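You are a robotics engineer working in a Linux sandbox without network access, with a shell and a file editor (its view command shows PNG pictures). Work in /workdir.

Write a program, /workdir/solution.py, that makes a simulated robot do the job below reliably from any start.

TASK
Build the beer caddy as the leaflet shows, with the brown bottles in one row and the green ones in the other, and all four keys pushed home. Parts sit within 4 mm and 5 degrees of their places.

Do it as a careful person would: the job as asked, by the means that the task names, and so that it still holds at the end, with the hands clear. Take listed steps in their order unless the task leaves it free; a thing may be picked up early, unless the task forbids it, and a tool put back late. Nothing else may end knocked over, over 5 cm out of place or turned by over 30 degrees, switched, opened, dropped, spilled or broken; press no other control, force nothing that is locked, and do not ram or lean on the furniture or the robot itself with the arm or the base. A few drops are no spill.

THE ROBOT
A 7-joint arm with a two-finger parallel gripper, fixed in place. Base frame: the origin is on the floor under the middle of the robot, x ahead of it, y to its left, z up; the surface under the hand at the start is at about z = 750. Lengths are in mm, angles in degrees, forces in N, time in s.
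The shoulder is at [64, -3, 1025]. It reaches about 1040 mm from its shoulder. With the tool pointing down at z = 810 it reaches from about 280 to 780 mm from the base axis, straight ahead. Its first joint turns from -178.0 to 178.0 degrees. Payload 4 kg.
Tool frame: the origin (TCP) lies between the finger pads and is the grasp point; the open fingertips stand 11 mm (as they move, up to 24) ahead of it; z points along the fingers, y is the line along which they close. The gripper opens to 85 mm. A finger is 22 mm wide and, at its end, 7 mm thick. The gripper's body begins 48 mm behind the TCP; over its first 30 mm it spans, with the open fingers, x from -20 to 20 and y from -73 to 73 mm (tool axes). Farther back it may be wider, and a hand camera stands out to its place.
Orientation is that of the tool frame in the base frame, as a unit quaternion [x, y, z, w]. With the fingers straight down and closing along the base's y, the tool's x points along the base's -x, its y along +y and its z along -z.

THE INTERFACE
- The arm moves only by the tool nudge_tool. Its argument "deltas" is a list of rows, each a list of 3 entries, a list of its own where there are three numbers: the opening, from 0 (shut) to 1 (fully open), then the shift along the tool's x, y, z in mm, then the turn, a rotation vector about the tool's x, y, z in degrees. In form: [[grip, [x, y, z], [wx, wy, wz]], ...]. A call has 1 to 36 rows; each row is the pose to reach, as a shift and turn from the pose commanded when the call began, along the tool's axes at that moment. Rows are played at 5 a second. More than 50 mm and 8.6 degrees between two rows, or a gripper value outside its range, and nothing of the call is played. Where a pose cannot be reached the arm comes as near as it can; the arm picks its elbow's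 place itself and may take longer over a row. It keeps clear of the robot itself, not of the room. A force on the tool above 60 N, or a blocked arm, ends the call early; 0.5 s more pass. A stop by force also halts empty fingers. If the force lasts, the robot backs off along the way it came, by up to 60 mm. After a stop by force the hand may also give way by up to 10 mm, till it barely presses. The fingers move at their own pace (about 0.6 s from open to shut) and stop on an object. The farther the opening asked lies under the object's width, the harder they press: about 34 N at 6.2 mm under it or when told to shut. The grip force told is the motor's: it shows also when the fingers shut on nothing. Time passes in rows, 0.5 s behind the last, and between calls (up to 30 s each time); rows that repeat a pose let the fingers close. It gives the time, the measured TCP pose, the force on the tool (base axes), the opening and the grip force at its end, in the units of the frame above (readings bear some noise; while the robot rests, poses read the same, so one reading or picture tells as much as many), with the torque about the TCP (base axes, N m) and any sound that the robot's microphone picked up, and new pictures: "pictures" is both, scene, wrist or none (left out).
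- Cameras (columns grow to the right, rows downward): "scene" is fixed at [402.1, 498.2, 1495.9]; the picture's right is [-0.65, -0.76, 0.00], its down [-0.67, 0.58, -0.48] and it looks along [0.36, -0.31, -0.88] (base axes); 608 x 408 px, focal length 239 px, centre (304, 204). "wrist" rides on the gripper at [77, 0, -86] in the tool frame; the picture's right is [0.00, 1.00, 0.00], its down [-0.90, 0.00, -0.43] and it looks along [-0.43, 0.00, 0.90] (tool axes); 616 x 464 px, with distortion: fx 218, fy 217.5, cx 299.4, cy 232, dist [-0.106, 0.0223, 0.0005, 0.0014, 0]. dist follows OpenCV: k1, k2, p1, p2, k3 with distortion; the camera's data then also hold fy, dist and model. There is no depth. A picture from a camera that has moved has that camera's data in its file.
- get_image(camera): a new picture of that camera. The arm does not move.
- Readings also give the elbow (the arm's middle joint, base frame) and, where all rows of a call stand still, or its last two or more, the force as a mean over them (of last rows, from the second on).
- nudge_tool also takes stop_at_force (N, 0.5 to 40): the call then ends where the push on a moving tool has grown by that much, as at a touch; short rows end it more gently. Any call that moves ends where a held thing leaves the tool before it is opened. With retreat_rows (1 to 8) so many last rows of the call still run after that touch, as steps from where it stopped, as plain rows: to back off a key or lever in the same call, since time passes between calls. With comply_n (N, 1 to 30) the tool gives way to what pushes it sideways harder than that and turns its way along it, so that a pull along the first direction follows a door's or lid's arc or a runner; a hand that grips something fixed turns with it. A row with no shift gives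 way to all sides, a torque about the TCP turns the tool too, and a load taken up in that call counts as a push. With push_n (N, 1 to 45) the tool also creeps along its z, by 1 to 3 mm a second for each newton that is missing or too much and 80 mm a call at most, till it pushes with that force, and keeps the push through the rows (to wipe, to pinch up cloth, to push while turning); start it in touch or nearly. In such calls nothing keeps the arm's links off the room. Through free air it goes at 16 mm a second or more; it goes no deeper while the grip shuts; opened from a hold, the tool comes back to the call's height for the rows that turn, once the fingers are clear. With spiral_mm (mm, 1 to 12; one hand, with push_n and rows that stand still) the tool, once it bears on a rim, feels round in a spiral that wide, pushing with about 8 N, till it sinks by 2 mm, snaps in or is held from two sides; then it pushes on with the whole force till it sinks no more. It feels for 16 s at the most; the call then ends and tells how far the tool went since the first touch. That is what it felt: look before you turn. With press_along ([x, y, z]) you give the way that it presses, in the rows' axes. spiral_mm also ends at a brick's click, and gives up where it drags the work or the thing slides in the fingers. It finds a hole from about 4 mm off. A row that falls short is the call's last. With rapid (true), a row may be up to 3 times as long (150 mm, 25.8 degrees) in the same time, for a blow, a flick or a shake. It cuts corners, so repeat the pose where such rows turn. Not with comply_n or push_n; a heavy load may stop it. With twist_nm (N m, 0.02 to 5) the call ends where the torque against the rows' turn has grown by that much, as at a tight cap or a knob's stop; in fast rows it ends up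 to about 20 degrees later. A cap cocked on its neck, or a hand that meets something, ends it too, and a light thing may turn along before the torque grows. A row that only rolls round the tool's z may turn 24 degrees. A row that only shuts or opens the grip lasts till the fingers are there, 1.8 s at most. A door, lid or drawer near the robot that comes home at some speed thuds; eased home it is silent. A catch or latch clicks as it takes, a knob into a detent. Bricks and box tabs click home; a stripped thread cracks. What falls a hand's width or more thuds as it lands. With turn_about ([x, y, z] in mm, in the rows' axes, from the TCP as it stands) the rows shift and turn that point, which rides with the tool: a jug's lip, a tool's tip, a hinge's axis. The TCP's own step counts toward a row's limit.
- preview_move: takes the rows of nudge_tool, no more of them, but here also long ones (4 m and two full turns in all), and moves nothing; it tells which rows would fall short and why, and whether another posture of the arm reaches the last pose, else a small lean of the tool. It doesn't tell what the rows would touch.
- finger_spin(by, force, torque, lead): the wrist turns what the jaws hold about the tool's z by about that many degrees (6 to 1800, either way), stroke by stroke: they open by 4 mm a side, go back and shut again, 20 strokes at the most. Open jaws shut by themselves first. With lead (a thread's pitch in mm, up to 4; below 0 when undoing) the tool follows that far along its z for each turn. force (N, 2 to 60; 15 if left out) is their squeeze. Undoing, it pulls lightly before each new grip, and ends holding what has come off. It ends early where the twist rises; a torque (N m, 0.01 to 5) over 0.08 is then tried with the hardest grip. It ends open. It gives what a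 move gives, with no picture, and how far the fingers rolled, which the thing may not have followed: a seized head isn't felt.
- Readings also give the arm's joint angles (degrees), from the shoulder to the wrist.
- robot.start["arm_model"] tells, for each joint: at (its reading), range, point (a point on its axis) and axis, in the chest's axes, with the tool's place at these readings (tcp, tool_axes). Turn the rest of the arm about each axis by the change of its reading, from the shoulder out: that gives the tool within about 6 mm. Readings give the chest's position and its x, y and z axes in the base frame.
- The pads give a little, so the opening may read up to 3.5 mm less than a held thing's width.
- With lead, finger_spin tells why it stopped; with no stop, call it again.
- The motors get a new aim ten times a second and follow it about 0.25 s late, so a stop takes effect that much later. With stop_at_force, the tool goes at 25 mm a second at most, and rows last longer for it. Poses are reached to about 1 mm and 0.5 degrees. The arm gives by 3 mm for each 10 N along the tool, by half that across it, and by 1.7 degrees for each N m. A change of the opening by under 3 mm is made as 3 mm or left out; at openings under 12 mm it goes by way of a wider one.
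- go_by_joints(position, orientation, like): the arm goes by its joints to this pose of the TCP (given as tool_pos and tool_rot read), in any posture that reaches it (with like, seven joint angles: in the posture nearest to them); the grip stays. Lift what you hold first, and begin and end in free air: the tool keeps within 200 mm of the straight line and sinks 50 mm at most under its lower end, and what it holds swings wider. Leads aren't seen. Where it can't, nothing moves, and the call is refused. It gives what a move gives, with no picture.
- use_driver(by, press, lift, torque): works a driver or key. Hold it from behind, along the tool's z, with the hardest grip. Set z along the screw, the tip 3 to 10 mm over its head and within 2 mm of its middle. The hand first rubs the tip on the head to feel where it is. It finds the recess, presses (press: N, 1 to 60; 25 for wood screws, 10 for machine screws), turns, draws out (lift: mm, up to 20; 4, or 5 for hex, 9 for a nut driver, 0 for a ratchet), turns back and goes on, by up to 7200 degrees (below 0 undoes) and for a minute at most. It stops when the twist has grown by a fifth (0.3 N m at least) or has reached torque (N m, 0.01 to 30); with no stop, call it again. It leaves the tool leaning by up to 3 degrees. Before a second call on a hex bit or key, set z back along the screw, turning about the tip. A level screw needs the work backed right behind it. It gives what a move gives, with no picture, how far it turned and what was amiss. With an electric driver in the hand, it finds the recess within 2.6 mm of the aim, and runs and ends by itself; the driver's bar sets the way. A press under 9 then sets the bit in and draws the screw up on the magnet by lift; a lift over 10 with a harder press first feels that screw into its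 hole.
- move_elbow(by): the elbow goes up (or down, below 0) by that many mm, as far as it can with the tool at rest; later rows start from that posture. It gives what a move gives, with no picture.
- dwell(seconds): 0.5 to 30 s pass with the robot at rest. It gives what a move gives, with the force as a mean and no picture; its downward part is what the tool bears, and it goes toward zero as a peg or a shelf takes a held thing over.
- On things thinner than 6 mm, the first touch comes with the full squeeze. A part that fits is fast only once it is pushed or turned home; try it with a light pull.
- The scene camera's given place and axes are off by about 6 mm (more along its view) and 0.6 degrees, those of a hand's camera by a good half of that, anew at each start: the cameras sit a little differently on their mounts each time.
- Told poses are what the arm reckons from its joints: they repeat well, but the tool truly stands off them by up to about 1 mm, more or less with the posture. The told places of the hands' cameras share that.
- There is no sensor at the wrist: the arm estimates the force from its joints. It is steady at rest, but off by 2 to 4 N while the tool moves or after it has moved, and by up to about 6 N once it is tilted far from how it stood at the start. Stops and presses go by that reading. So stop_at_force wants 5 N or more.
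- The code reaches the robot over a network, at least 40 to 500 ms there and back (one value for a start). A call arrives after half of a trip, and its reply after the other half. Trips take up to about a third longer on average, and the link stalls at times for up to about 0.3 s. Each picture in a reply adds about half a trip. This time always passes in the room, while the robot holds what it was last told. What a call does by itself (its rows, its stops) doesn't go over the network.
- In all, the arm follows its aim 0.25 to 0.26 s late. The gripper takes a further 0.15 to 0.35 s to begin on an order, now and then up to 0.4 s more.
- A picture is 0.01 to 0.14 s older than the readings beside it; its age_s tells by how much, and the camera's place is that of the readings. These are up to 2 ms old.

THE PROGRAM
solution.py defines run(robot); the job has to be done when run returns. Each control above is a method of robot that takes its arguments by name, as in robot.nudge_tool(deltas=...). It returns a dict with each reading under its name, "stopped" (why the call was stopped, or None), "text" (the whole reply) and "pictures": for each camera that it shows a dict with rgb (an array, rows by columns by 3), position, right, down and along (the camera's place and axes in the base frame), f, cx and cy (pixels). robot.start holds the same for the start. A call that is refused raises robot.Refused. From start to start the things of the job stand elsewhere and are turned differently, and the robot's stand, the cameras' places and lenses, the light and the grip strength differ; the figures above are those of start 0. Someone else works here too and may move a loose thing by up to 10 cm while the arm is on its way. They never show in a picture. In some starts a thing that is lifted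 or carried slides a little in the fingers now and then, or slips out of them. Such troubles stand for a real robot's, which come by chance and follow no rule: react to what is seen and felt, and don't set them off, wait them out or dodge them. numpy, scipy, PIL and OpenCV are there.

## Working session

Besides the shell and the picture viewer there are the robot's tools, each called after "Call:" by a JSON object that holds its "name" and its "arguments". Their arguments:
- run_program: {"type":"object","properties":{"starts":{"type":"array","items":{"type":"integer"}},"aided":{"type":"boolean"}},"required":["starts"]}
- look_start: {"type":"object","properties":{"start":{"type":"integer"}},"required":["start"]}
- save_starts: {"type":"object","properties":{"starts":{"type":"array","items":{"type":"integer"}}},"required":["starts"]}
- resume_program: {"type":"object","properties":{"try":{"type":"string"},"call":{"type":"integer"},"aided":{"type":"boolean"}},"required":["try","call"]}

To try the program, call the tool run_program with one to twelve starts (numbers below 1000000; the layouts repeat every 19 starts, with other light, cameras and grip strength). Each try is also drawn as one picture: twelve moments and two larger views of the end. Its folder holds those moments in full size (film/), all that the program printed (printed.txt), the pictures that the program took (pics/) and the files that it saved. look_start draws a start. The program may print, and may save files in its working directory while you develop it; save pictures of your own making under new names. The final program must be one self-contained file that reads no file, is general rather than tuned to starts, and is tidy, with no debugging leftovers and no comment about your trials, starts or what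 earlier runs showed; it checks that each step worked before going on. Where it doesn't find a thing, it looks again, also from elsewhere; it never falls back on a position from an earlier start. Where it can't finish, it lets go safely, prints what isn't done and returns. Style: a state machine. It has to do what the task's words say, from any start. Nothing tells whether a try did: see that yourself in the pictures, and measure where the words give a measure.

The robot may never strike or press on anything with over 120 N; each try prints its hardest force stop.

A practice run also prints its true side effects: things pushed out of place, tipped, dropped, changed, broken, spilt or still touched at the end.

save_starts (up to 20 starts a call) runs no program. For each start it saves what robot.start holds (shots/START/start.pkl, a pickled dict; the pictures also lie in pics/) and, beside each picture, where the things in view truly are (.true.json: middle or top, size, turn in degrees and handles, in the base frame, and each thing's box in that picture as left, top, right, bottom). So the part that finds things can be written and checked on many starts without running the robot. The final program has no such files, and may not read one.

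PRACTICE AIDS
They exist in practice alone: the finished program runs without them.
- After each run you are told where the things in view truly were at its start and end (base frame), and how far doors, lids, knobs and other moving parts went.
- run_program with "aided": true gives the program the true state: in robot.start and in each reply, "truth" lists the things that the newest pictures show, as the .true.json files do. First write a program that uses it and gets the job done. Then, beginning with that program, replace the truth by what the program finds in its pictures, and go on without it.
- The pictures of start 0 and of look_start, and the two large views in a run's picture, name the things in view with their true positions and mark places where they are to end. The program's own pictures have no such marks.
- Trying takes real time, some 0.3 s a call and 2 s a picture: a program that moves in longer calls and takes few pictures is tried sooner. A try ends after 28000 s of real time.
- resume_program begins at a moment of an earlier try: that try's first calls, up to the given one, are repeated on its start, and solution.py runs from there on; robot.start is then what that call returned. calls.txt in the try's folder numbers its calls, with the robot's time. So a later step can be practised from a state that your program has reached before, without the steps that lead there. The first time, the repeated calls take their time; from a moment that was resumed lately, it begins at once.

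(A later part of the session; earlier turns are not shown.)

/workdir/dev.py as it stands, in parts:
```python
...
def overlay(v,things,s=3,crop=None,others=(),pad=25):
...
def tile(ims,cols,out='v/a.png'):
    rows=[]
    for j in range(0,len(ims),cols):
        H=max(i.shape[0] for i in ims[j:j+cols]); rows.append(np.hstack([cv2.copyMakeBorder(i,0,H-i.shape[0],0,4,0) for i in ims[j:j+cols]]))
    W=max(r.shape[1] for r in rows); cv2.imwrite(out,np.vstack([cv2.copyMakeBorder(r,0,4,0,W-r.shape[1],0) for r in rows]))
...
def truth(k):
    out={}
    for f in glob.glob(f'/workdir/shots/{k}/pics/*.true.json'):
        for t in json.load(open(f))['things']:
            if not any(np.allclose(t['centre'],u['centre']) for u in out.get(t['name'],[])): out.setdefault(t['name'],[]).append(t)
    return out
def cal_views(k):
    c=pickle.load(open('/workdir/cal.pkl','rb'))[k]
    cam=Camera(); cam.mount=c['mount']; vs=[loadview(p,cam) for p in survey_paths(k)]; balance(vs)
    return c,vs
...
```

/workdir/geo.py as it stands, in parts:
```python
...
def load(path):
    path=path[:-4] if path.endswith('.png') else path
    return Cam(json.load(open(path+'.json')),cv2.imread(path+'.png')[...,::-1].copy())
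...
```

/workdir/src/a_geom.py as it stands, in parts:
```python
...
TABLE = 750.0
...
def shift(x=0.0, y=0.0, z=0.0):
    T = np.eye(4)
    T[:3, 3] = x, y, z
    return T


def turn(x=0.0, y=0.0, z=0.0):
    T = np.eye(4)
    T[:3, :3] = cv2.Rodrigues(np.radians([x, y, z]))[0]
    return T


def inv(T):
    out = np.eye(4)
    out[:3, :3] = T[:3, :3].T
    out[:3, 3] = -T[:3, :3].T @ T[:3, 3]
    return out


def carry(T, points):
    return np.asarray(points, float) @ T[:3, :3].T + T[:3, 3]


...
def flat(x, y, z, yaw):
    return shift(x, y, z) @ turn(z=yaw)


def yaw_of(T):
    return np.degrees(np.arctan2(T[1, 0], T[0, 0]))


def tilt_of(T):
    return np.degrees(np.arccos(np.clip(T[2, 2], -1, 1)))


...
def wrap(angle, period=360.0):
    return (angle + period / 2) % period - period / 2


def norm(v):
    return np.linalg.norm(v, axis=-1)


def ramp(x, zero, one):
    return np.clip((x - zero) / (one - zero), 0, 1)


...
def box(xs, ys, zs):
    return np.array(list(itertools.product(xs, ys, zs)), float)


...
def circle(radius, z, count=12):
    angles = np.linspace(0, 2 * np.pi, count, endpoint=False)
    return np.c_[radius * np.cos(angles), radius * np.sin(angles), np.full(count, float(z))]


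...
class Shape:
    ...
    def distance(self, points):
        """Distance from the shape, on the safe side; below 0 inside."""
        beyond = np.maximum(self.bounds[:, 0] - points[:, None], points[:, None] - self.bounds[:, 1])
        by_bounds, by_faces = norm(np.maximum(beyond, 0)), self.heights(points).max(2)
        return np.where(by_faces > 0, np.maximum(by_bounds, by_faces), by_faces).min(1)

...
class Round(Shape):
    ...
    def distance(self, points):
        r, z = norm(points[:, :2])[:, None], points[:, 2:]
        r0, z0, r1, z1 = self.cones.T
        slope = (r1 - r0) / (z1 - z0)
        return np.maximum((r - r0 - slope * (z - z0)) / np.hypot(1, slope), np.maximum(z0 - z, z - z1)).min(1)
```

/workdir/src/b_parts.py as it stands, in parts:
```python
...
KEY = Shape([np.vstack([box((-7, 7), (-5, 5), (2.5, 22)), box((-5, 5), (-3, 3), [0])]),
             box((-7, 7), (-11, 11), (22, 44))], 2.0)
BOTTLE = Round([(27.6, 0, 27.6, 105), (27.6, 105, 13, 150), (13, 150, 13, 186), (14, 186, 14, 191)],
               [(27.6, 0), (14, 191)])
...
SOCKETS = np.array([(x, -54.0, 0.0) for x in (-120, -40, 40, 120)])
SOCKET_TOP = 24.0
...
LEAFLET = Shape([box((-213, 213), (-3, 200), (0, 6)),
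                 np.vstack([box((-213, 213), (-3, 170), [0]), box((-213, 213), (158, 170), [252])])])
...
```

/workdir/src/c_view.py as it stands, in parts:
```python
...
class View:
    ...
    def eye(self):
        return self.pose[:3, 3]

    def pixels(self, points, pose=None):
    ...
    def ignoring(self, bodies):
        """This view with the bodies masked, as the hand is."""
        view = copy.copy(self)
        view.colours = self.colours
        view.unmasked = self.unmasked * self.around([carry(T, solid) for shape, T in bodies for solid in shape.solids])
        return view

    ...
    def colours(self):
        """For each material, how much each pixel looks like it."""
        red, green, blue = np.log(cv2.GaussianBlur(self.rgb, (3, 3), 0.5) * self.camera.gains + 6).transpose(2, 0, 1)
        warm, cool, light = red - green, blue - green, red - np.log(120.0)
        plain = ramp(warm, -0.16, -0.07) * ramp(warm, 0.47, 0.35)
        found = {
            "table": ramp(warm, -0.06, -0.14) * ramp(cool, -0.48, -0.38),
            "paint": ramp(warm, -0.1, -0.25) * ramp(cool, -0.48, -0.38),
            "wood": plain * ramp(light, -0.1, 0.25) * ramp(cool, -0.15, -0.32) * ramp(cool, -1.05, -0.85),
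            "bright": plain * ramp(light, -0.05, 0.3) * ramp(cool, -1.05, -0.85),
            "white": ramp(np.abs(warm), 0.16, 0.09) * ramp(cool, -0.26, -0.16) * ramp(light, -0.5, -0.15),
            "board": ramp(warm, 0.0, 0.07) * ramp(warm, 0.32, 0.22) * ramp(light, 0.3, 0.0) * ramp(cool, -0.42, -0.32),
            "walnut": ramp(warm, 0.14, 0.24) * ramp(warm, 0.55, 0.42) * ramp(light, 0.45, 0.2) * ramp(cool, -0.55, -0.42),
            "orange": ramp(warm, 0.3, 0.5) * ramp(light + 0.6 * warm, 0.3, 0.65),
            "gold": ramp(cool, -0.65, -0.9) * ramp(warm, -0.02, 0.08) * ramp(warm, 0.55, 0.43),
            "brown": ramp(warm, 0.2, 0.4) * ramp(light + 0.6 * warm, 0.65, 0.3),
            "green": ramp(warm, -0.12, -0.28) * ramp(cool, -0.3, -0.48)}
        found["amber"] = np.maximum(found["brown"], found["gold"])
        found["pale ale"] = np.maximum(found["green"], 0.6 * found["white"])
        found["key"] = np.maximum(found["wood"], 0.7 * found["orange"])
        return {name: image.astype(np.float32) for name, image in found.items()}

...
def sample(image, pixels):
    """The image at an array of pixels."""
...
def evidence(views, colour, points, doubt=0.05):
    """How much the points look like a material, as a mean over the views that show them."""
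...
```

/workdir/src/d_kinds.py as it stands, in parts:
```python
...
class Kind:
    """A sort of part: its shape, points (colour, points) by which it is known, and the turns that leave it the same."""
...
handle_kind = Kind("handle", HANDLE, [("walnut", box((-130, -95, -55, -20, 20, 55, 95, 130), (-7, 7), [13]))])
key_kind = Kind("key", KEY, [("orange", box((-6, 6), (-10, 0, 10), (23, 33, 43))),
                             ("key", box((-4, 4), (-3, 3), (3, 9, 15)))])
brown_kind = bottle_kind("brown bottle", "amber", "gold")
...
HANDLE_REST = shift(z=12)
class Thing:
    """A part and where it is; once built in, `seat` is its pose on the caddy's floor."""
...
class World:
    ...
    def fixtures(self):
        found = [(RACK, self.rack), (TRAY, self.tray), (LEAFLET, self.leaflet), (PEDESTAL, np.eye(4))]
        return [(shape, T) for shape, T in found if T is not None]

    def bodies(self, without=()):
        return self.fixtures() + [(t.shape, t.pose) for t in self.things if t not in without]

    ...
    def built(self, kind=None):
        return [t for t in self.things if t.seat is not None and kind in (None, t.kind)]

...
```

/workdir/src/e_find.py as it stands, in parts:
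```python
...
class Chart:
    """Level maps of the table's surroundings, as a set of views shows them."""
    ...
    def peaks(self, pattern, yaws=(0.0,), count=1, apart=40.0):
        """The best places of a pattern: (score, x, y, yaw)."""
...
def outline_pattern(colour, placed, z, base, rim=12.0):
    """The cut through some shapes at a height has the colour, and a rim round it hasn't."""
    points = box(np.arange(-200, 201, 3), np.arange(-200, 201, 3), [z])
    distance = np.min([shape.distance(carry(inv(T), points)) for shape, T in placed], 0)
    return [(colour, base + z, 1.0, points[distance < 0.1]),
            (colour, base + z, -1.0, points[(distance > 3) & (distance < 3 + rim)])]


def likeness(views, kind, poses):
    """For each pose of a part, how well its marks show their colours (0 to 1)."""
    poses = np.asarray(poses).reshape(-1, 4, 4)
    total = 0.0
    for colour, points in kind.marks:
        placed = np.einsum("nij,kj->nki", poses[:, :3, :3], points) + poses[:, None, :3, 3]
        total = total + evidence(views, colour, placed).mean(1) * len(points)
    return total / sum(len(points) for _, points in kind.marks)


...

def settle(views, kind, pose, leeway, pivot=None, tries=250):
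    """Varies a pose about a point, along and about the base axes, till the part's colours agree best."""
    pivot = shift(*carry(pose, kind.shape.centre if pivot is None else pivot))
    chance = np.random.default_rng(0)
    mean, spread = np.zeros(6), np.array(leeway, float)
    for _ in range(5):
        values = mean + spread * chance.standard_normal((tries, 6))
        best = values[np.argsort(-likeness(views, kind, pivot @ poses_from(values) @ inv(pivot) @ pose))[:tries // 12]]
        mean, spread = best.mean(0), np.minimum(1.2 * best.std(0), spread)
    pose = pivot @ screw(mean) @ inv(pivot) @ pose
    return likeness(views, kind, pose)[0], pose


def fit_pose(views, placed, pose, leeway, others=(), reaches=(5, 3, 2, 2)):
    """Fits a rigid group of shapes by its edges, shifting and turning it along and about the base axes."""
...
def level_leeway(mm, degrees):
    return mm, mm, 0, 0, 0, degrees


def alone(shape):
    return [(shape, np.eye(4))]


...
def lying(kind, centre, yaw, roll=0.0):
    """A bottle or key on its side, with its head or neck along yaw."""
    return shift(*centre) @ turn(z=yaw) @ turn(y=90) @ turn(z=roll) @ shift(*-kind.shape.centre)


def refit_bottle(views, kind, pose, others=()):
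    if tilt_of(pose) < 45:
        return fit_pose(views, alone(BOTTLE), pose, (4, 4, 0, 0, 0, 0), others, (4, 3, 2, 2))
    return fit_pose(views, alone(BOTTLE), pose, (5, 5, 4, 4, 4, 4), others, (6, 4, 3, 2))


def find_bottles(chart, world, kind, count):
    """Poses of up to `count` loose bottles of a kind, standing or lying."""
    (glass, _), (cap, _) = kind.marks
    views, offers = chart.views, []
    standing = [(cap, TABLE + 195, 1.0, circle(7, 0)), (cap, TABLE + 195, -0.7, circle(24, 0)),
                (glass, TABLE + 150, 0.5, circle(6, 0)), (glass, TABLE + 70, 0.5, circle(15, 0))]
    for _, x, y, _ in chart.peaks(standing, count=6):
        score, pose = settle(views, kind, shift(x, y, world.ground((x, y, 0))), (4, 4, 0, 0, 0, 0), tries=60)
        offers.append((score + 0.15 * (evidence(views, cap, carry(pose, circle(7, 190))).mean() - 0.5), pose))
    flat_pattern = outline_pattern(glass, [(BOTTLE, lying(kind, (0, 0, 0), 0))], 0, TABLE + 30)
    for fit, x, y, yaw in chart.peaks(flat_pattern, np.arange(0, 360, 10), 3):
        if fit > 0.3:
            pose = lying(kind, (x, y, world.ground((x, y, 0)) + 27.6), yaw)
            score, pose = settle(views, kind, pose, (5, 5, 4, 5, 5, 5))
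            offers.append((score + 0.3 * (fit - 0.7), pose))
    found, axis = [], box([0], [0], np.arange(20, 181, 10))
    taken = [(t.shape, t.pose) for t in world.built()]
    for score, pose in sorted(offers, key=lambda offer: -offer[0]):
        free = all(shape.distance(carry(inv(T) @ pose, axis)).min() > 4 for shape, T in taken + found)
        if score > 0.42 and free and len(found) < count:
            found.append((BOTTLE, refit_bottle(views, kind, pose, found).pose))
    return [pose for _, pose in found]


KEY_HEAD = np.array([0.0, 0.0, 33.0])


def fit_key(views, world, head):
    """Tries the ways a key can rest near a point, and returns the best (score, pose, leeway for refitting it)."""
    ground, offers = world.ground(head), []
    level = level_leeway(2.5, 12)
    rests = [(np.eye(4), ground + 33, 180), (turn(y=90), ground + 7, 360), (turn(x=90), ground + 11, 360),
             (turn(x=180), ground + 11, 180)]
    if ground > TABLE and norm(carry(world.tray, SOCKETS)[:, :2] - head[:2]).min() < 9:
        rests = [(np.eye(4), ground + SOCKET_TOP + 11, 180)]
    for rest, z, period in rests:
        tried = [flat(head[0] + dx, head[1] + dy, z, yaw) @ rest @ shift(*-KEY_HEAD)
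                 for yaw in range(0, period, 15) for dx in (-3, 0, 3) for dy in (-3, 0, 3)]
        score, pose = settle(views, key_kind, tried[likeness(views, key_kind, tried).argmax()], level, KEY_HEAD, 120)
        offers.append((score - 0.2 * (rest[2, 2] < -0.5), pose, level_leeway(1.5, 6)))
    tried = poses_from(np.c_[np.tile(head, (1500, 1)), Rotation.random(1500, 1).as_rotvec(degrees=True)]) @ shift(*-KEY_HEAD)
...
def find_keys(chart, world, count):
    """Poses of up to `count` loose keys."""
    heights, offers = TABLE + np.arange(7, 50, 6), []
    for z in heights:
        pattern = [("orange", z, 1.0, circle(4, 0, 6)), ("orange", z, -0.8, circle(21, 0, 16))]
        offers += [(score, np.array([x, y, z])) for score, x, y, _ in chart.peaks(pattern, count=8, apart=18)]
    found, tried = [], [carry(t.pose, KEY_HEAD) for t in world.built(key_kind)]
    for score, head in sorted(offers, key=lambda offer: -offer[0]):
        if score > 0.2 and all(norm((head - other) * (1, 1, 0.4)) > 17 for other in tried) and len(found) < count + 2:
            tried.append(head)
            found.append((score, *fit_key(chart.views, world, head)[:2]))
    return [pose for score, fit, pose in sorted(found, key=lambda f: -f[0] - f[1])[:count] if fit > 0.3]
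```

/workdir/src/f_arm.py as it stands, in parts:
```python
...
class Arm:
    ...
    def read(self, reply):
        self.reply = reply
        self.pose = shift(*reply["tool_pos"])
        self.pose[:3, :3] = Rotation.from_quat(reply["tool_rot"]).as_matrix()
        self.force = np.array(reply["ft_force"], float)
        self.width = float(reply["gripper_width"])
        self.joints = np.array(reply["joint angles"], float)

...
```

View /workdir/v/a.png

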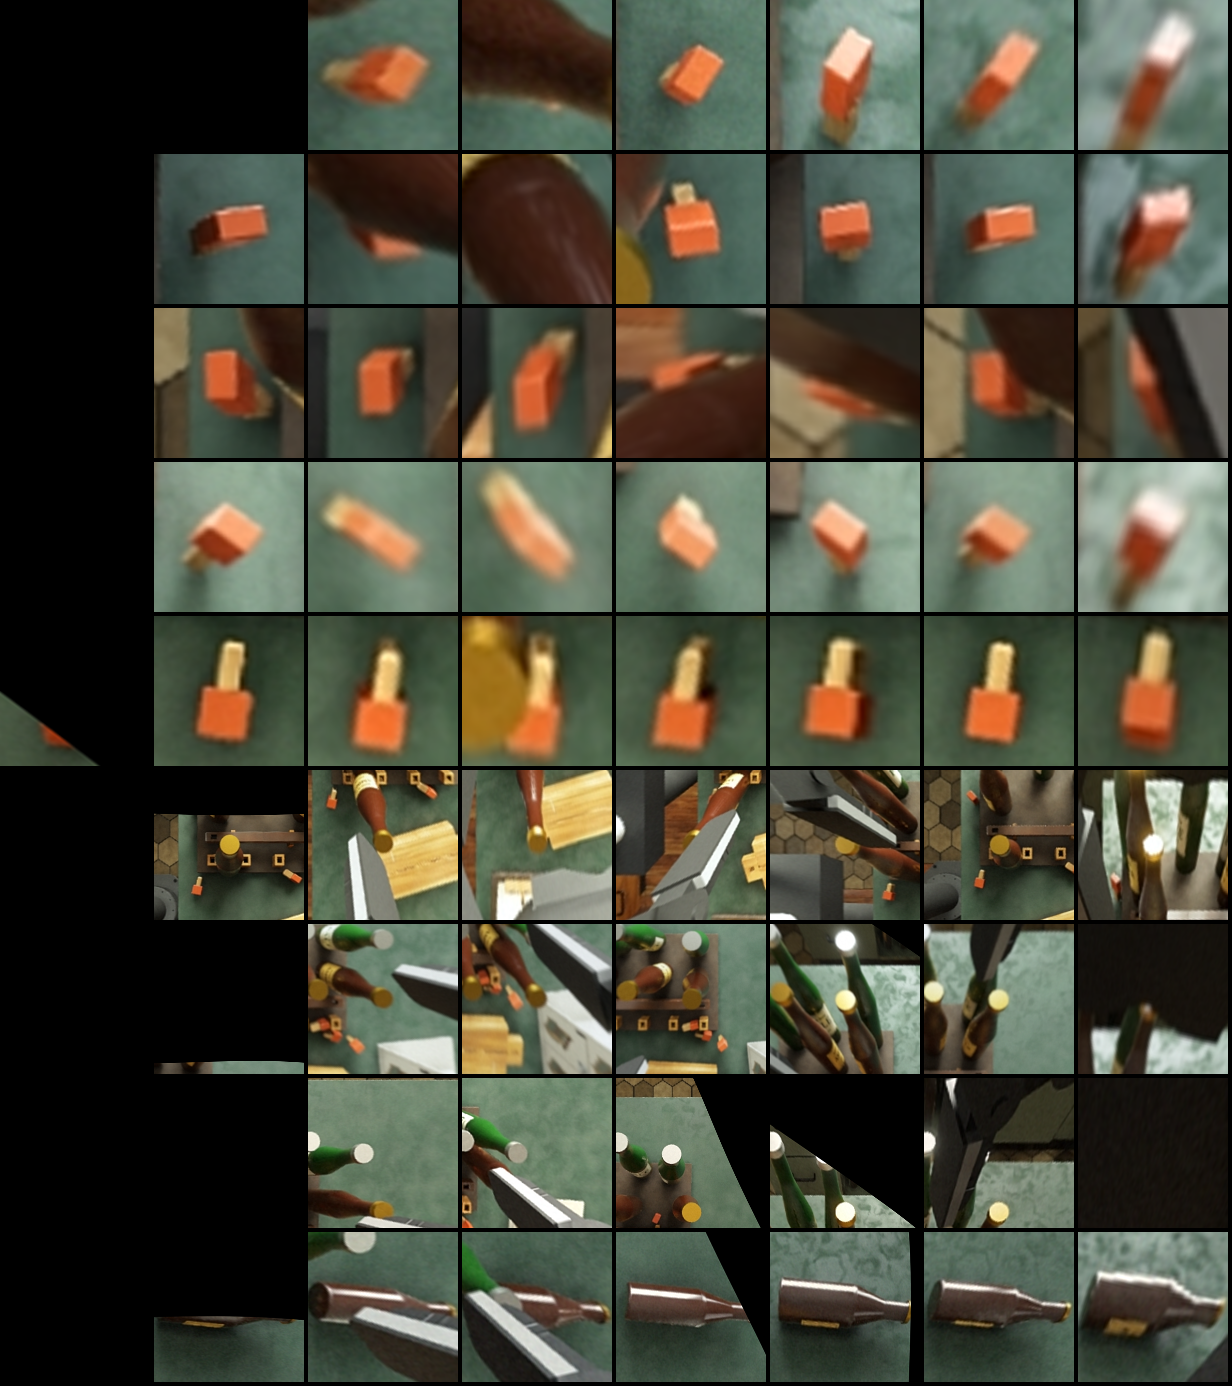

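```bash
cd /workdir && python3 - <<'E'
s=open('/workdir/src/c_view.py').read()
s=s.replace('''"orange": ramp(warm, 0.3, 0.5) * ramp''','''"orange": ramp(warm + 0.5 * cool, 0.07, 0.2) * ramp''')
s=s.replace('''"brown": ramp(warm, 0.2, 0.4) * ramp''','''"brown": ramp(warm, 0.0, 0.4) * ramp''')
s=s.replace('''found["key"] = np.maximum(found["wood"], 0.7 * found["orange"])''','''found["shank"] = np.maximum(found["bright"] * ramp(cool, -0.05, -0.2), 0.55 * found["orange"])''')
s=s.replace('''0.6 * found["white"])''','''0.4 * found["white"])''')
open('/workdir/src/c_view.py','w').write(s)
s=open('/workdir/src/d_kinds.py').read()
s=s.replace('("key", box((-4, 4), (-3, 3), (3, 9, 15)))','("shank", box((-4, 4), (-2, 2), (6, 11, 16)))')
open('/workdir/src/d_kinds.py','w').write(s)
s=open('/workdir/src/e_find.py').read()
i=s.index('def find_bottles'); 
s=s[:i]+'''def find_bottles(chart, world, kind, count):
    """Poses of up to `count` loose bottles of a kind, standing or lying."""
    (glass, _), (cap, _) = kind.marks
    views, starts = chart.views, []
    standing = [(cap, TABLE + 195, 1.0, circle(7, 0)), (cap, TABLE + 195, -0.7, circle(24, 0)),
                (glass, TABLE + 150, 0.7, circle(6, 0)), (glass, TABLE + 70, 0.7, circle(15, 0))]
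    for _, x, y, _ in chart.peaks(standing, count=count + 3):
        starts.append(settle(views, kind, shift(x, y, world.ground((x, y, 0))), (4, 4, 0, 0, 0, 0), tries=60)[1])
    on_its_side = outline_pattern(glass, [(BOTTLE, lying(kind, (0, 0, 0), 0))], 0, TABLE + 30)
    for _, x, y, yaw in chart.peaks(on_its_side, np.arange(0, 360, 10), 3, 70):
        starts.append(settle(views, kind, lying(kind, (x, y, world.ground((x, y, 0)) + 27.6), yaw), (3, 3, 3, 3, 3, 3))[1])
    offers = []
    for start in starts:
        fit = refit_bottle(views, kind, start)
        offers.append((likeness(views, kind, fit.pose)[0] * min(fit.share, fit.count / 250), fit.pose))
    found, axis = [], box([0], [0], np.arange(20, 181, 10))
    taken = [(t.shape, t.pose) for t in world.built()] + world.fixtures()
    for score, pose in sorted(offers, key=lambda offer: -offer[0]):
        free = all(shape.distance(carry(inv(T) @ pose, axis)).min() > 4 for shape, T in taken + found)
        LOG.append((round(score, 2), int(tilt_of(pose)), free))
        if score > 0.2 and free and len(found) < count:
            found.append((BOTTLE, pose))
    return [pose for _, pose in found]


LOG = []
KEY_HEAD = np.array([0.0, 0.0, 33.0])


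def fit_key(views, world, head):
    """Tries the ways a key can rest near a point, and returns the best (score, pose, leeway for refitting it)."""
    ground, offers = world.ground(head), []
    rests = [(np.eye(4), ground + 33, 180), (turn(y=90), ground + 7, 360), (turn(x=90), ground + 11, 360),
             (turn(x=180), ground + 11, 180)]
    if ground > TABLE and norm(carry(world.tray, SOCKETS)[:, :2] - head[:2]).min() < 12:
        rests.append((np.eye(4), ground + SOCKET_TOP + 11, 180))
    around, lump = box(np.arange(-14, 15, 2), np.arange(-14, 15, 2), [0]), box((-6, 6), (-6, 6), (-6, 6))
    for rest, z, period in rests:
        spots = around + (head[0], head[1], z)
        x, y, _ = spots[(evidence(views, "orange", spots[:, None] + lump).mean(1) - 0.004 * norm(around)).argmax()]
        tried = [flat(x + dx, y + dy, z, yaw) @ rest @ shift(*-KEY_HEAD)
                 for yaw in range(0, period, 15) for dx in (-2, 0, 2) for dy in (-2, 0, 2)]
        start = tried[likeness(views, key_kind, tried).argmax()]
        score, pose = settle(views, key_kind, start, level_leeway(2, 10), KEY_HEAD, 120)
        offers.append((score - 0.15 * (rest[2, 2] < -0.5), pose, level_leeway(1.5, 6)))
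    for _, start, _ in list(offers):
        score, pose = settle(views, key_kind, start, (2, 2, 4, 15, 15, 15), KEY_HEAD)
        sunk = max(0.0, TABLE - carry(pose, KEY.corners)[:, 2].min())
        offers.append((score - 0.06 - 0.01 * sunk - 0.15 * (pose[2, 2] < -0.7), pose, (1.5, 1.5, 1.5, 6, 6, 6)))
    return max(offers, key=lambda offer: offer[0])


def find_keys(chart, world, count):
    """Poses of up to `count` loose keys."""
    offers = []
    for z in TABLE + np.arange(8, 45, 9):
        pattern = [("orange", z, 1.0, circle(4, 0, 6)), ("orange", z, -1.0, circle(21, 0, 16))]
        offers += [(score, np.array([x, y, z])) for score, x, y, _ in chart.peaks(pattern, count=8, apart=18)]
    found, tried = [], [carry(t.pose, KEY_HEAD) for t in world.built(key_kind)]
    for score, head in sorted(offers, key=lambda offer: -offer[0]):
        if score > 0.25 and all(norm((head - other) * (1, 1, 0.4)) > 17 for other in tried) and len(found) < count + 2:
            fit, pose, _ = fit_key(chart.views, world, head)
            if all(norm(carry(pose, KEY_HEAD) - other) > 12 for other in tried):
                found.append((score, fit, pose))
            tried += [head, carry(pose, KEY_HEAD)]
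    LOG.append([(round(float(s), 2), round(float(f), 2)) for s, f, _ in found])
    return [pose for score, fit, pose in sorted(found, key=lambda f: -f[0] - f[1])[:count] if fit > 0.4]
'''
open('/workdir/src/e_find.py','w').write(s)
E
cat > t13.py <<'E'
exec(open('dev.py').read())
import time
W=pickle.load(open('worlds.pkl','rb'))
for k in map(int,sys.argv[1:]) if len(sys.argv)>1 else range(19):
    c,vs=cal_views(k); t=truth(k); ch=Chart(vs); w=World(); o=W[k]
    w.rack,w.tray,w.leaflet=o['rack'],o['tray'],o['leaflet']
    LOG.clear(); B=find_bottles(ch,w,brown_kind,3); lb=[x for x in LOG if x[2]]; LOG.clear(); G=find_bottles(ch,w,green_kind,3); lg=[x for x in LOG if x[2]]; LOG.clear()
    K=find_keys(Chart([v.ignoring([(BOTTLE,T) for T in B+G]+[(LEAFLET,w.leaflet)]) for v in vs]),w,4)
    print(k,'B',*['%.1f'%min([norm(carry(T,BOTTLE.centre)-b['centre']) for T in B]+[99]) for b in t['amber ale bottle']],*['%.2f%s'%(x[0],'L'*(x[1]>45)) for x in lb[:5]],'G',*['%d,%d,%d'%tuple(carry(T,BOTTLE.centre)) for T in G],*['%.2f%s'%(x[0],'L'*(x[1]>45)) for x in lg[:5]]); print(end='    K ')
    for q in t['wedge key']:
        T=min(K,key=lambda T:norm(carry(T,KEY.centre)-q['centre'])); print('%.1f t%d/%d'%(norm(carry(T,KEY.centre)-q['centre']),tilt_of(T),q['tilt']),'y%d'%abs(wrap(yaw_of(T)-q['yaw'],180)) if q['tilt']==0 else '',end='| ')
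    print(*['%.2f/%.2f'%x for x in LOG[0][3:]]); o.update(B=B,G=G,K=K)
pickle.dump(W,open('worlds.pkl','wb'))
E
python3 t13.py
```

```text
0 B 1.2 0.9 0.8 0.65 0.63 0.58 0.18L 0.14 G 666,534,853 575,539,853 399,542,853 0.45 0.39 0.31 0.10 0.10
    K 0.6 t0/0 y0| 1.0 t0/0 y8| 0.2 t0/0 y4| 2.5 t0/0 y3| 0.87/0.66 0.49/0.67 0.48/0.71
1 B 1.2 1.1 0.7 0.68 0.63 0.60 0.29L 0.23 G 531,446,853 400,433,853 610,429,853 0.42 0.38 0.34 0.09
    K 153.4 t0/0 y16| 2.6 t0/0 y6| 4.0 t90/90 | 1.6 t0/0 y6| 0.89/0.38 0.30/0.51
2 B 1.3 1.8 1.1 0.64 0.61 0.32L 0.12 0.09 G 478,378,853 593,396,853 394,398,853 0.47 0.45 0.43 0.08
    K 1.7 t90/90 | 8.7 t15/0 y3| 2.7 t0/0 y2| 2.1 t0/0 y0| 0.91/0.60 0.47/0.80 0.47/0.76
3 B 0.7 0.7 0.6 0.62 0.56 0.56 0.13 G 732,431,853 453,433,853 613,427,853 0.38 0.35 0.30 0.07 0.05
    K 1.2 t0/0 y1| 4.2 t90/90 | 0.6 t90/90 | 3.1 t0/0 y5| 0.91/0.66 0.47/0.77 0.47/0.65
4 B 1.6 0.7 1.0 0.56 0.51 0.50 0.08 0.08 G 571,317,853 472,339,853 368,339,853 0.46 0.41 0.39 0.05
    K 2.6 t0/0 y2| 11.6 t15/0 y1| 0.9 t0/0 y6| 3.9 t0/0 y5| 0.91/0.60 0.45/0.78 0.41/0.76
5 B 1.4 1.0 1.2 0.66 0.66 0.46 0.10 0.07L G 491,395,853 584,377,853 374,377,853 0.47 0.45 0.45
    K 13.1 t4/0 y47| 2.0 t0/0 y3| 4.6 t90/90 | 2.0 t0/0 y8| 0.88/0.72 0.43/0.69 0.42/0.73
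6 B 0.8 0.7 0.8 0.68 0.66 0.64 0.17 G 374,327,853 490,348,853 620,348,853 0.50 0.48 0.44 0.07
    K 5.6 t15/0 y4| 4.2 t0/0 y14| 0.7 t0/0 y0| 1.8 t0/0 y3| 0.90/0.54 0.47/0.78 0.43/0.72
7 B 1.3 1.4 1.4 0.51 0.48 0.48 0.22 0.21 G 530,378,853 401,385,853 630,363,853 0.43 0.37 0.35 0.09 0.09
    K 6.3 t0/0 y88| 4.5 t90/90 | 4.3 t90/92 | 106.5 t90/0 y45| 0.68/0.36
8 B 1.3 1.4 0.6 0.49 0.47 0.43 0.25L 0.17 G 470,389,853 376,376,853 585,375,853 0.36 0.33 0.30 0.06
    K 15.7 t90/96 | 2.9 t90/90 | 4.1 t90/90 | 4.1 t0/0 y86| 0.90/0.63
9 B 1.0 0.8 0.6 0.70 0.69 0.69 0.15L 0.14 G 603,462,853 480,470,853 412,473,853 0.41 0.39 0.36
    K 2.2 t0/2 | 2.6 t0/0 y8| 5.3 t0/0 y87| 5.3 t0/0 y86| 0.84/0.47 0.39/0.54 0.38/0.57
10 B 0.5 0.8 0.9 0.61 0.57 0.57 0.09 G 510,334,853 430,326,853 286,-37,787 0.49 0.43 0.41L
    K 0.5 t0/0 y0| 6.3 t19/0 y0| 0.8 t0/0 y1| 4.8 t0/0 y82| 0.87/0.59 0.49/0.77 0.45/0.69
11 B 1.1 0.6 1.6 0.60 0.56 0.50 0.10 0.08 G 343,340,853 517,329,853 608,347,853 0.50 0.41 0.40
    K 4.6 t90/90 | 1.2 t0/0 y1| 3.4 t0/0 y5| 3.8 t0/0 y89| 0.90/0.64 0.41/0.72 0.40/0.61
12 B 0.9 0.5 0.9 0.66 0.62 0.60 G 629,372,853 507,387,853 388,389,853 0.44 0.40 0.36 0.08 0.06
    K 0.7 t0/0 y0| 4.0 t90/90 | 0.6 t0/0 y0| 1.5 t0/0 y2| 0.90/0.71 0.49/0.78 0.44/0.77
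13 B 1.0 1.2 0.9 0.57 0.57 0.56 0.13L 0.11 G 684,522,853 435,523,853 533,507,853 0.41 0.36 0.36 0.08L 0.07
    K 2.5 t0/2 | 1.1 t0/0 y0| 2.4 t90/105 | 0.8 t0/0 y4| 0.88/0.64 0.43/0.68 0.39/0.63
14 B 0.6 1.0 0.9 0.75 0.65 0.61 0.24 0.12L G 666,423,853 424,426,853 529,427,853 0.44 0.43 0.41 0.08
    K 2.6 t90/93 | 0.9 t0/0 y3| 2.1 t0/0 y5| 4.1 t90/90 | 0.90/0.76 0.34/0.52 0.32/0.62
15 B 0.8 1.2 2.1 0.54 0.51 0.48 0.23L 0.20 G 576,479,853 390,494,853 499,481,853 0.33 0.28 0.27 0.05 0.05
    K 4.6 t90/90 | 3.8 t0/0 y13| 3.8 t0/0 y10| 5.5 t0/0 y49| 0.74/0.49 0.27/0.57 0.27/0.51
16 B 0.9 1.4 1.0 0.50 0.46 0.43 0.24L 0.20 G 444,376,853 721,378,853 617,379,853 0.35 0.33 0.26 0.07 0.06
    K 4.1 t90/90 | 9.5 t21/2 | 1.1 t0/0 y2| 11.7 t22/0 y15| 0.86/0.50
17 B 1.2 1.4 1.2 0.47 0.46 0.46 0.09 0.08 G 426,333,853 666,345,853 501,327,853 0.34 0.33 0.33 0.07 0.06
    K 0.8 t0/0 y1| 1.2 t0/0 y4| 0.6 t0/0 y0| 0.3 t0/0 y0| 0.90/0.66 0.52/0.75 0.51/0.64
18 B 0.8 0.7 0.8 0.64 0.62 0.59 0.15L G 456,475,853 574,470,853 667,480,853 0.41 0.37 0.31 0.07 0.06
    K 4.0 t90/90 | 2.3 t90/90 | 1.7 t0/0 y1| 10.5 t20/0 y84| 0.82/0.54 0.41/0.65 0.41/0.76
```

```bash
cd /workdir && cat > t14.py <<'E'
exec(open('dev.py').read())
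W=pickle.load(open('worlds.pkl','rb')); ims=[]
for k,p in [(12,(417,114)),(11,(668,184)),(2,(398,186)),(1,(573,316))]:
    c,vs=cal_views(k); T=min(W[k]['K'],key=lambda T:norm(T[:2,3]-p)); 
    if k==1: T=flat(*p,758,153)
    print(T[:3],likeness(vs,key_kind,T))
    for v in [vs[i] for i in (1,2,4,5)]:
        u=v.pixels(carry(T,KEY.centre)).astype(int); cr=(u[0]-16,u[1]-16,u[0]+16,u[1]+16)
        if min(cr)<0 or u[1]>440: ims+=[np.zeros((192,192,3),'u1')]*2; continue
        ims.append(overlay(v,[(KEY,T)],6,cr)); C=v.colours
        m=np.dstack([C['orange']*0,C['shank'],C['orange']])[cr[1]:cr[3],cr[0]:cr[2]]*255
        ims.append(cv2.resize(m.astype('u1'),None,fx=6,fy=6,interpolation=0))
tile(ims,8)
E
python3 t14.py
```

```text
[[  0.99   0.    -0.12 418.99]
 [ -0.12   0.    -0.99 135.99]
 [  0.     1.     0.   761.  ]] [0.81]
[[ -0.46  -0.89   0.   671.03]
 [  0.89  -0.46   0.   186.24]
 [  0.     0.     1.   750.  ]] [0.49]
[[ -0.    -0.98   0.19 390.8 ]
 [  0.98  -0.03  -0.18 192.34]
 [  0.18   0.19   0.97 766.53]] [0.58]
[[ -0.89  -0.45   0.   573.  ]
 [  0.45  -0.89   0.   316.  ]
 [  0.     0.     1.   758.  ]] [0.27]
```

View /workdir/v/a.png

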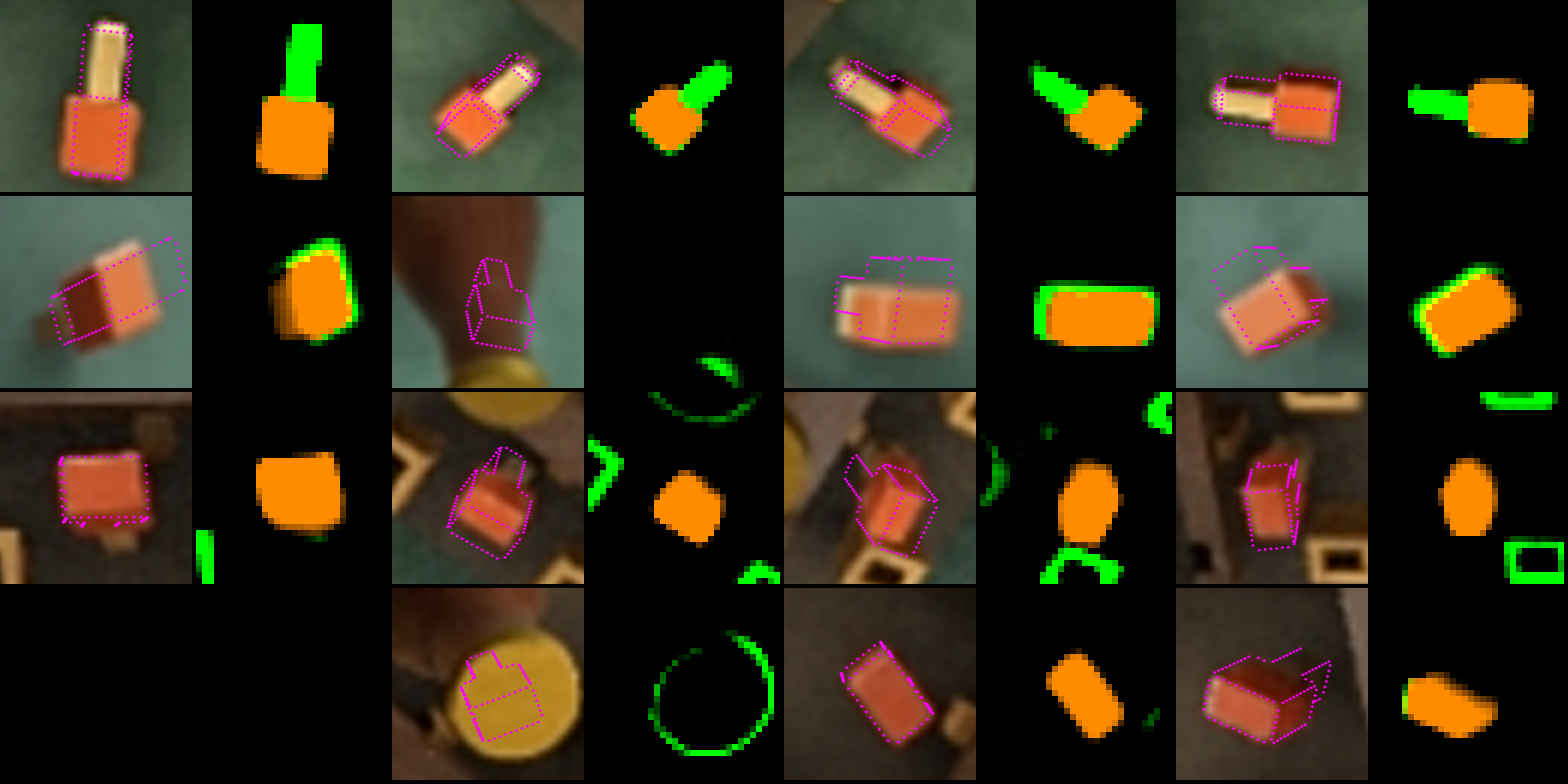

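```bash
cd /workdir && python3 - <<'E'
s=open('/workdir/src/c_view.py').read()
s=s.replace('''"orange": ramp(warm + 0.5 * cool, 0.07, 0.2) * ramp(light + 0.6 * warm, 0.3, 0.65),''','''"orange": ramp(warm + 0.5 * cool, 0.08, 0.22)
            * np.maximum(ramp(light + 0.6 * warm, 0.3, 0.65), ramp(warm, 0.45, 0.65)),''')
s=s.replace('''found["shank"] = np.maximum(found["bright"] * ramp(cool, -0.05, -0.2), 0.55 * found["orange"])''','''found["shank"] = np.maximum.reduce([found["bright"] * ramp(cool, -0.05, -0.2), 0.5 * found["orange"],
                                            0.8 * ramp(warm + cool, -0.15, -0.28) * plain])''')
open('/workdir/src/c_view.py','w').write(s)
s=open('/workdir/src/e_find.py').read()
s=s.replace('def settle(views, kind, pose, leeway, pivot=None, tries=250):','def settle(views, kind, pose, leeway, tries=150):')
s=s.replace('''    """Varies a pose about a point, along and about the base axes, till the part's colours agree best."""
    pivot = shift(*carry(pose, kind.shape.centre if pivot is None else pivot))
''','''    """Varies a pose along and about the base axes till the part's colours agree best."""
    pivot = shift(*carry(pose, KEY_HEAD if kind is key_kind else kind.shape.centre))
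''')
s=s.replace('''    poses = np.asarray(poses).reshape(-1, 4, 4)
    total = 0.0
''','''    poses = np.asarray(poses).reshape(-1, 4, 4)
    if kind is key_kind:
        return key_likeness(views, poses)
    total = 0.0
''')
s=s.replace('''        placed = np.einsum("nij,kj->nki", poses[:, :3, :3], points) + poses[:, None, :3, 3]
        total = total + evidence(views, colour, placed).mean(1) * len(points)''','''        total = total + evidence(views, colour, carry_all(poses, points)).mean(1) * len(points)''')
s=s.replace('''def likeness(views''','''def carry_all(poses, points):
    return points @ poses[:, :3, :3].transpose(0, 2, 1) + poses[:, None, :3, 3]


def face_spots(centre, size, count):
    """Points spread over a box's faces, each with its share of the face as a vector along the face's normal."""
    steps = (np.arange(count) + 0.5) / count - 0.5
    spots = np.vstack([np.roll(box((-0.5, 0.5), steps, steps), axis, 1) for axis in range(3)])
    areas = np.repeat(np.diag(np.prod(size) / np.array(size)) / count ** 2, 2 * count ** 2, 0)
    return centre + spots * size, areas


KEY_HEAD = np.array([0.0, 0.0, 33.0])
KEY_FACES = [("orange", 1.0, *face_spots(KEY_HEAD, (14, 22, 22), 4)),
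             ("shank", 0.5, *face_spots((0, 0, 10), (13, 9, 18), 2))]


def key_likeness(views, poses):
    """The area of a key's outline that has its colours, less the area that hasn't, in units of its head."""
    total, weight = 0.0, 0.1
    for view in views:
        sight = view.eye - carry(poses[0], KEY_HEAD)
        local = sight / norm(sight) @ poses[:, :3, :3]
        shown = sample(view.unmasked, view.pixels(carry(poses[0], KEY_FACES[0][2]))).mean() ** 2
        for colour, worth, points, areas in KEY_FACES if shown > 0.1 else ():
            pixels = view.pixels(carry_all(poses, points))
            agreement = (2 * sample(view.colours[colour], pixels) - 1) * sample(view.unmasked, pixels)
            total = total + shown * worth * np.sum(agreement * np.abs(local @ areas.T), 1) / 1100
        weight += shown
    return total / weight + np.zeros(len(poses))


def likeness(views''')
i=s.index('LOG = []'); j=s.index('def find_keys')
s=s[:i]+'''LOG = []


def fit_key(views, world, head):
    """Tries the ways a key can rest near a point, and returns the best score and pose."""
    ground, offers = world.ground(head), []
    others = [(shape, T) for shape, T in world.bodies() if shape is not KEY]
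    rests = [(np.eye(4), ground + 33, 180), (turn(y=90), ground + 7, 360), (turn(x=90), ground + 11, 360),
             (turn(x=180), ground + 11, 180)]
    if ground > TABLE and norm(carry(world.tray, SOCKETS)[:, :2] - head[:2]).min() < 12:
        rests.append((np.eye(4), ground + SOCKET_TOP + 11, 180))

    def offer(start, search, leeway, handicap):
        fit = fit_pose(views, alone(KEY), settle(views, key_kind, start, search)[1], leeway, others, (2, 1.5))
        sunk = max(0.0, TABLE - 1 - carry(fit.pose, KEY.corners)[:, 2].min())
        handicap += 0.03 * sunk + 0.15 * (fit.pose[2, 2] < -0.7)
        offers.append((0.7 * likeness(views, key_kind, fit.pose)[0] + 0.5 * fit.share - handicap, fit.pose))

    around, lump = box(np.arange(-14, 15, 2), np.arange(-14, 15, 2), [0]), box((-6, 6), (-6, 6), (-6, 6))
    for rest, z, period in rests:
        spots = around + (head[0], head[1], z)
        x, y, _ = spots[(evidence(views, "orange", spots[:, None] + lump).mean(1) - 0.004 * norm(around)).argmax()]
        tried = [flat(x + dx, y + dy, z, yaw) @ rest @ shift(*-KEY_HEAD)
                 for yaw in range(0, period, 15) for dx in (-2, 0, 2) for dy in (-2, 0, 2)]
        offer(tried[likeness(views, key_kind, tried).argmax()], level_leeway(1.5, 8), level_leeway(1.5, 6), 0.0)
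    for _, start in sorted(offers, key=lambda offer: -offer[0])[:3]:
        offer(start, (2, 2, 4, 15, 15, 15), (1.5, 1.5, 1.5, 6, 6, 6), 0.07)
    return max(offers, key=lambda offer: offer[0])


'''+s[j:]
s=s.replace("fit, pose, _ = fit_key(chart.views, world, head)","fit, pose = fit_key(chart.views, world, head)")
s=s.replace("if fit > 0.4]","if fit > 0.3]")
open('/workdir/src/e_find.py','w').write(s)
s=open('/workdir/src/d_kinds.py').read()
s=s.replace('''key_kind = Kind("key", KEY, [("orange", box((-6, 6), (-10, 0, 10), (23, 33, 43))),
                             ("shank", box((-4, 4), (-2, 2), (6, 11, 16)))])''','''key_kind = Kind("key", KEY, [("orange", box((-4, 4), (-7, 7), (26, 40)))])''')
open('/workdir/src/d_kinds.py','w').write(s)
E
cat > t15.py <<'E'
exec(open('dev.py').read())
import time
W=pickle.load(open('worlds.pkl','rb'))
for k in map(int,sys.argv[1:]) if len(sys.argv)>1 else range(19):
    c,vs=cal_views(k); t=truth(k); w=World(); o=W[k]; t0=time.time(); LOG.clear()
    w.rack,w.tray,w.leaflet=o['rack'],o['tray'],o['leaflet']; w.things=[Thing(handle_kind,w.tray@HANDLE_REST)]
    K=find_keys(Chart([v.ignoring([(BOTTLE,T) for T in o['B']+o['G']]+[(LEAFLET,w.leaflet)]) for v in vs]),w,4)
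    print(k,'%.0fs'%(time.time()-t0),end=' ')
    for q in t['wedge key']:
        T=min(K,key=lambda T:norm(carry(T,KEY.centre)-q['centre'])); print('%.1f t%d/%d'%(norm(carry(T,KEY.centre)-q['centre']),tilt_of(T),q['tilt']),'y%d'%abs(wrap(yaw_of(T)-q['yaw'],180)) if q['tilt']==0 else '',end='| ')
    print(*['%.2f/%.2f'%x for x in LOG[0]]); o.update(K=K)
pickle.dump(W,open('worlds.pkl','wb'))
E
python3 t15.py
```

```text
0 3s 0.7 t0/0 y0| 0.5 t0/0 y0| 0.8 t0/0 y1| 0.4 t0/0 y0| 0.89/0.91 0.86/0.88 0.86/1.00 0.85/0.98 0.45/0.38 0.44/0.61
1 4s 1.0 t0/0 y1| 0.8 t0/0 y0| 0.3 t90/90 | 0.3 t0/0 y0| 0.94/1.05 0.92/0.92 0.92/0.94 0.86/0.84 0.33/-0.01 0.30/-0.30
2 4s 1.4 t90/90 | 1.7 t0/0 y2| 3.3 t0/0 y2| 2.0 t0/0 y1| 0.94/0.88 0.91/0.94 0.91/0.98 0.89/1.01 0.48/0.65 0.46/0.59
3 4s 0.7 t0/0 y0| 1.0 t90/90 | 0.5 t90/90 | 0.9 t0/0 y2| 0.94/1.13 0.90/0.93 0.90/1.04 0.90/0.90 0.48/0.64 0.46/0.44
4 4s 2.1 t0/0 y1| 0.3 t0/0 y0| 0.6 t0/0 y2| 0.8 t0/0 y2| 0.92/0.86 0.91/0.86 0.90/0.89 0.88/0.98 0.42/0.66 0.41/0.56
5 4s 1.3 t0/0 y0| 1.0 t0/0 y0| 1.3 t90/90 | 1.2 t0/0 y2| 0.92/0.89 0.91/0.96 0.90/0.96 0.87/0.80 0.42/0.43 0.42/0.44
6 3s 0.9 t0/0 y1| 0.6 t0/0 y3| 0.6 t1/0 y1| 1.1 t0/0 y0| 0.92/0.88 0.91/0.83 0.91/0.96 0.91/0.88 0.44/0.56 0.43/0.59
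7 3s 2.0 t0/0 y6| 2.3 t90/90 | 1.7 t90/92 | 109.2 t90/0 y40| 0.94/0.94 0.91/0.83 0.85/0.64 0.67/0.02 0.26/-0.25
8 4s 5.5 t90/96 | 0.8 t90/90 | 1.1 t90/90 | 0.4 t0/0 y1| 0.92/0.67 0.91/0.89 0.88/0.60 0.84/0.86 0.27/-0.21 0.26/-0.17
9 4s 2.4 t0/2 | 1.3 t0/0 y0| 0.4 t0/0 y1| 0.9 t0/0 y3| 0.91/0.96 0.90/0.92 0.90/0.75 0.89/0.67 0.33/0.30 0.33/0.33
10 3s 0.6 t0/0 y5| 0.6 t0/0 y2| 0.8 t0/0 y1| 0.5 t0/0 y0| 0.92/0.88 0.90/0.87 0.87/0.94 0.87/0.85 0.46/0.65 0.43/0.58
11 4s 0.7 t90/90 | 2.3 t0/0 y0| 1.1 t0/0 y2| 1.0 t0/0 y0| 0.92/0.98 0.91/0.80 0.89/0.98 0.89/0.91 0.36/0.35 0.36/0.29
12 3s 0.4 t0/0 y0| 0.6 t90/90 | 0.6 t0/0 y0| 0.9 t0/0 y1| 0.94/1.05 0.90/0.97 0.90/0.98 0.89/1.00 0.48/0.63 0.44/0.63
13 3s 2.4 t0/2 | 1.2 t0/0 y0| 1.3 t104/105 | 0.9 t0/0 y1| 0.90/0.94 0.90/0.87 0.88/0.88 0.88/0.86 0.39/0.51 0.39/0.53
14 4s 1.8 t90/93 | 0.9 t0/0 y2| 0.9 t0/0 y0| 0.6 t90/90 | 0.93/0.83 0.91/0.90 0.90/0.93 0.89/0.79 0.38/-0.20 0.30/0.22
15 4s 1.6 t90/90 | 1.2 t0/0 y4| 1.5 t0/0 y0| 2.0 t0/0 y0| 0.93/0.90 0.91/0.92 0.90/0.84 0.71/0.33
16 5s 1.5 t90/90 | 2.0 t0/2 | 0.6 t0/0 y1| 0.6 t0/0 y1| 0.93/0.88 0.88/0.72 0.86/0.87 0.86/0.58
17 4s 0.6 t0/0 y1| 0.7 t0/0 y0| 0.6 t0/0 y0| 0.0 t0/0 y0| 0.91/0.90 0.90/0.84 0.89/0.92 0.88/0.96 0.47/0.76 0.46/0.65
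18 3s 0.5 t90/90 | 0.8 t90/90 | 0.7 t0/0 y0| 0.7 t0/0 y5| 0.94/0.88 0.94/1.14 0.89/0.85 0.84/0.68 0.39/0.50 0.39/0.57
```

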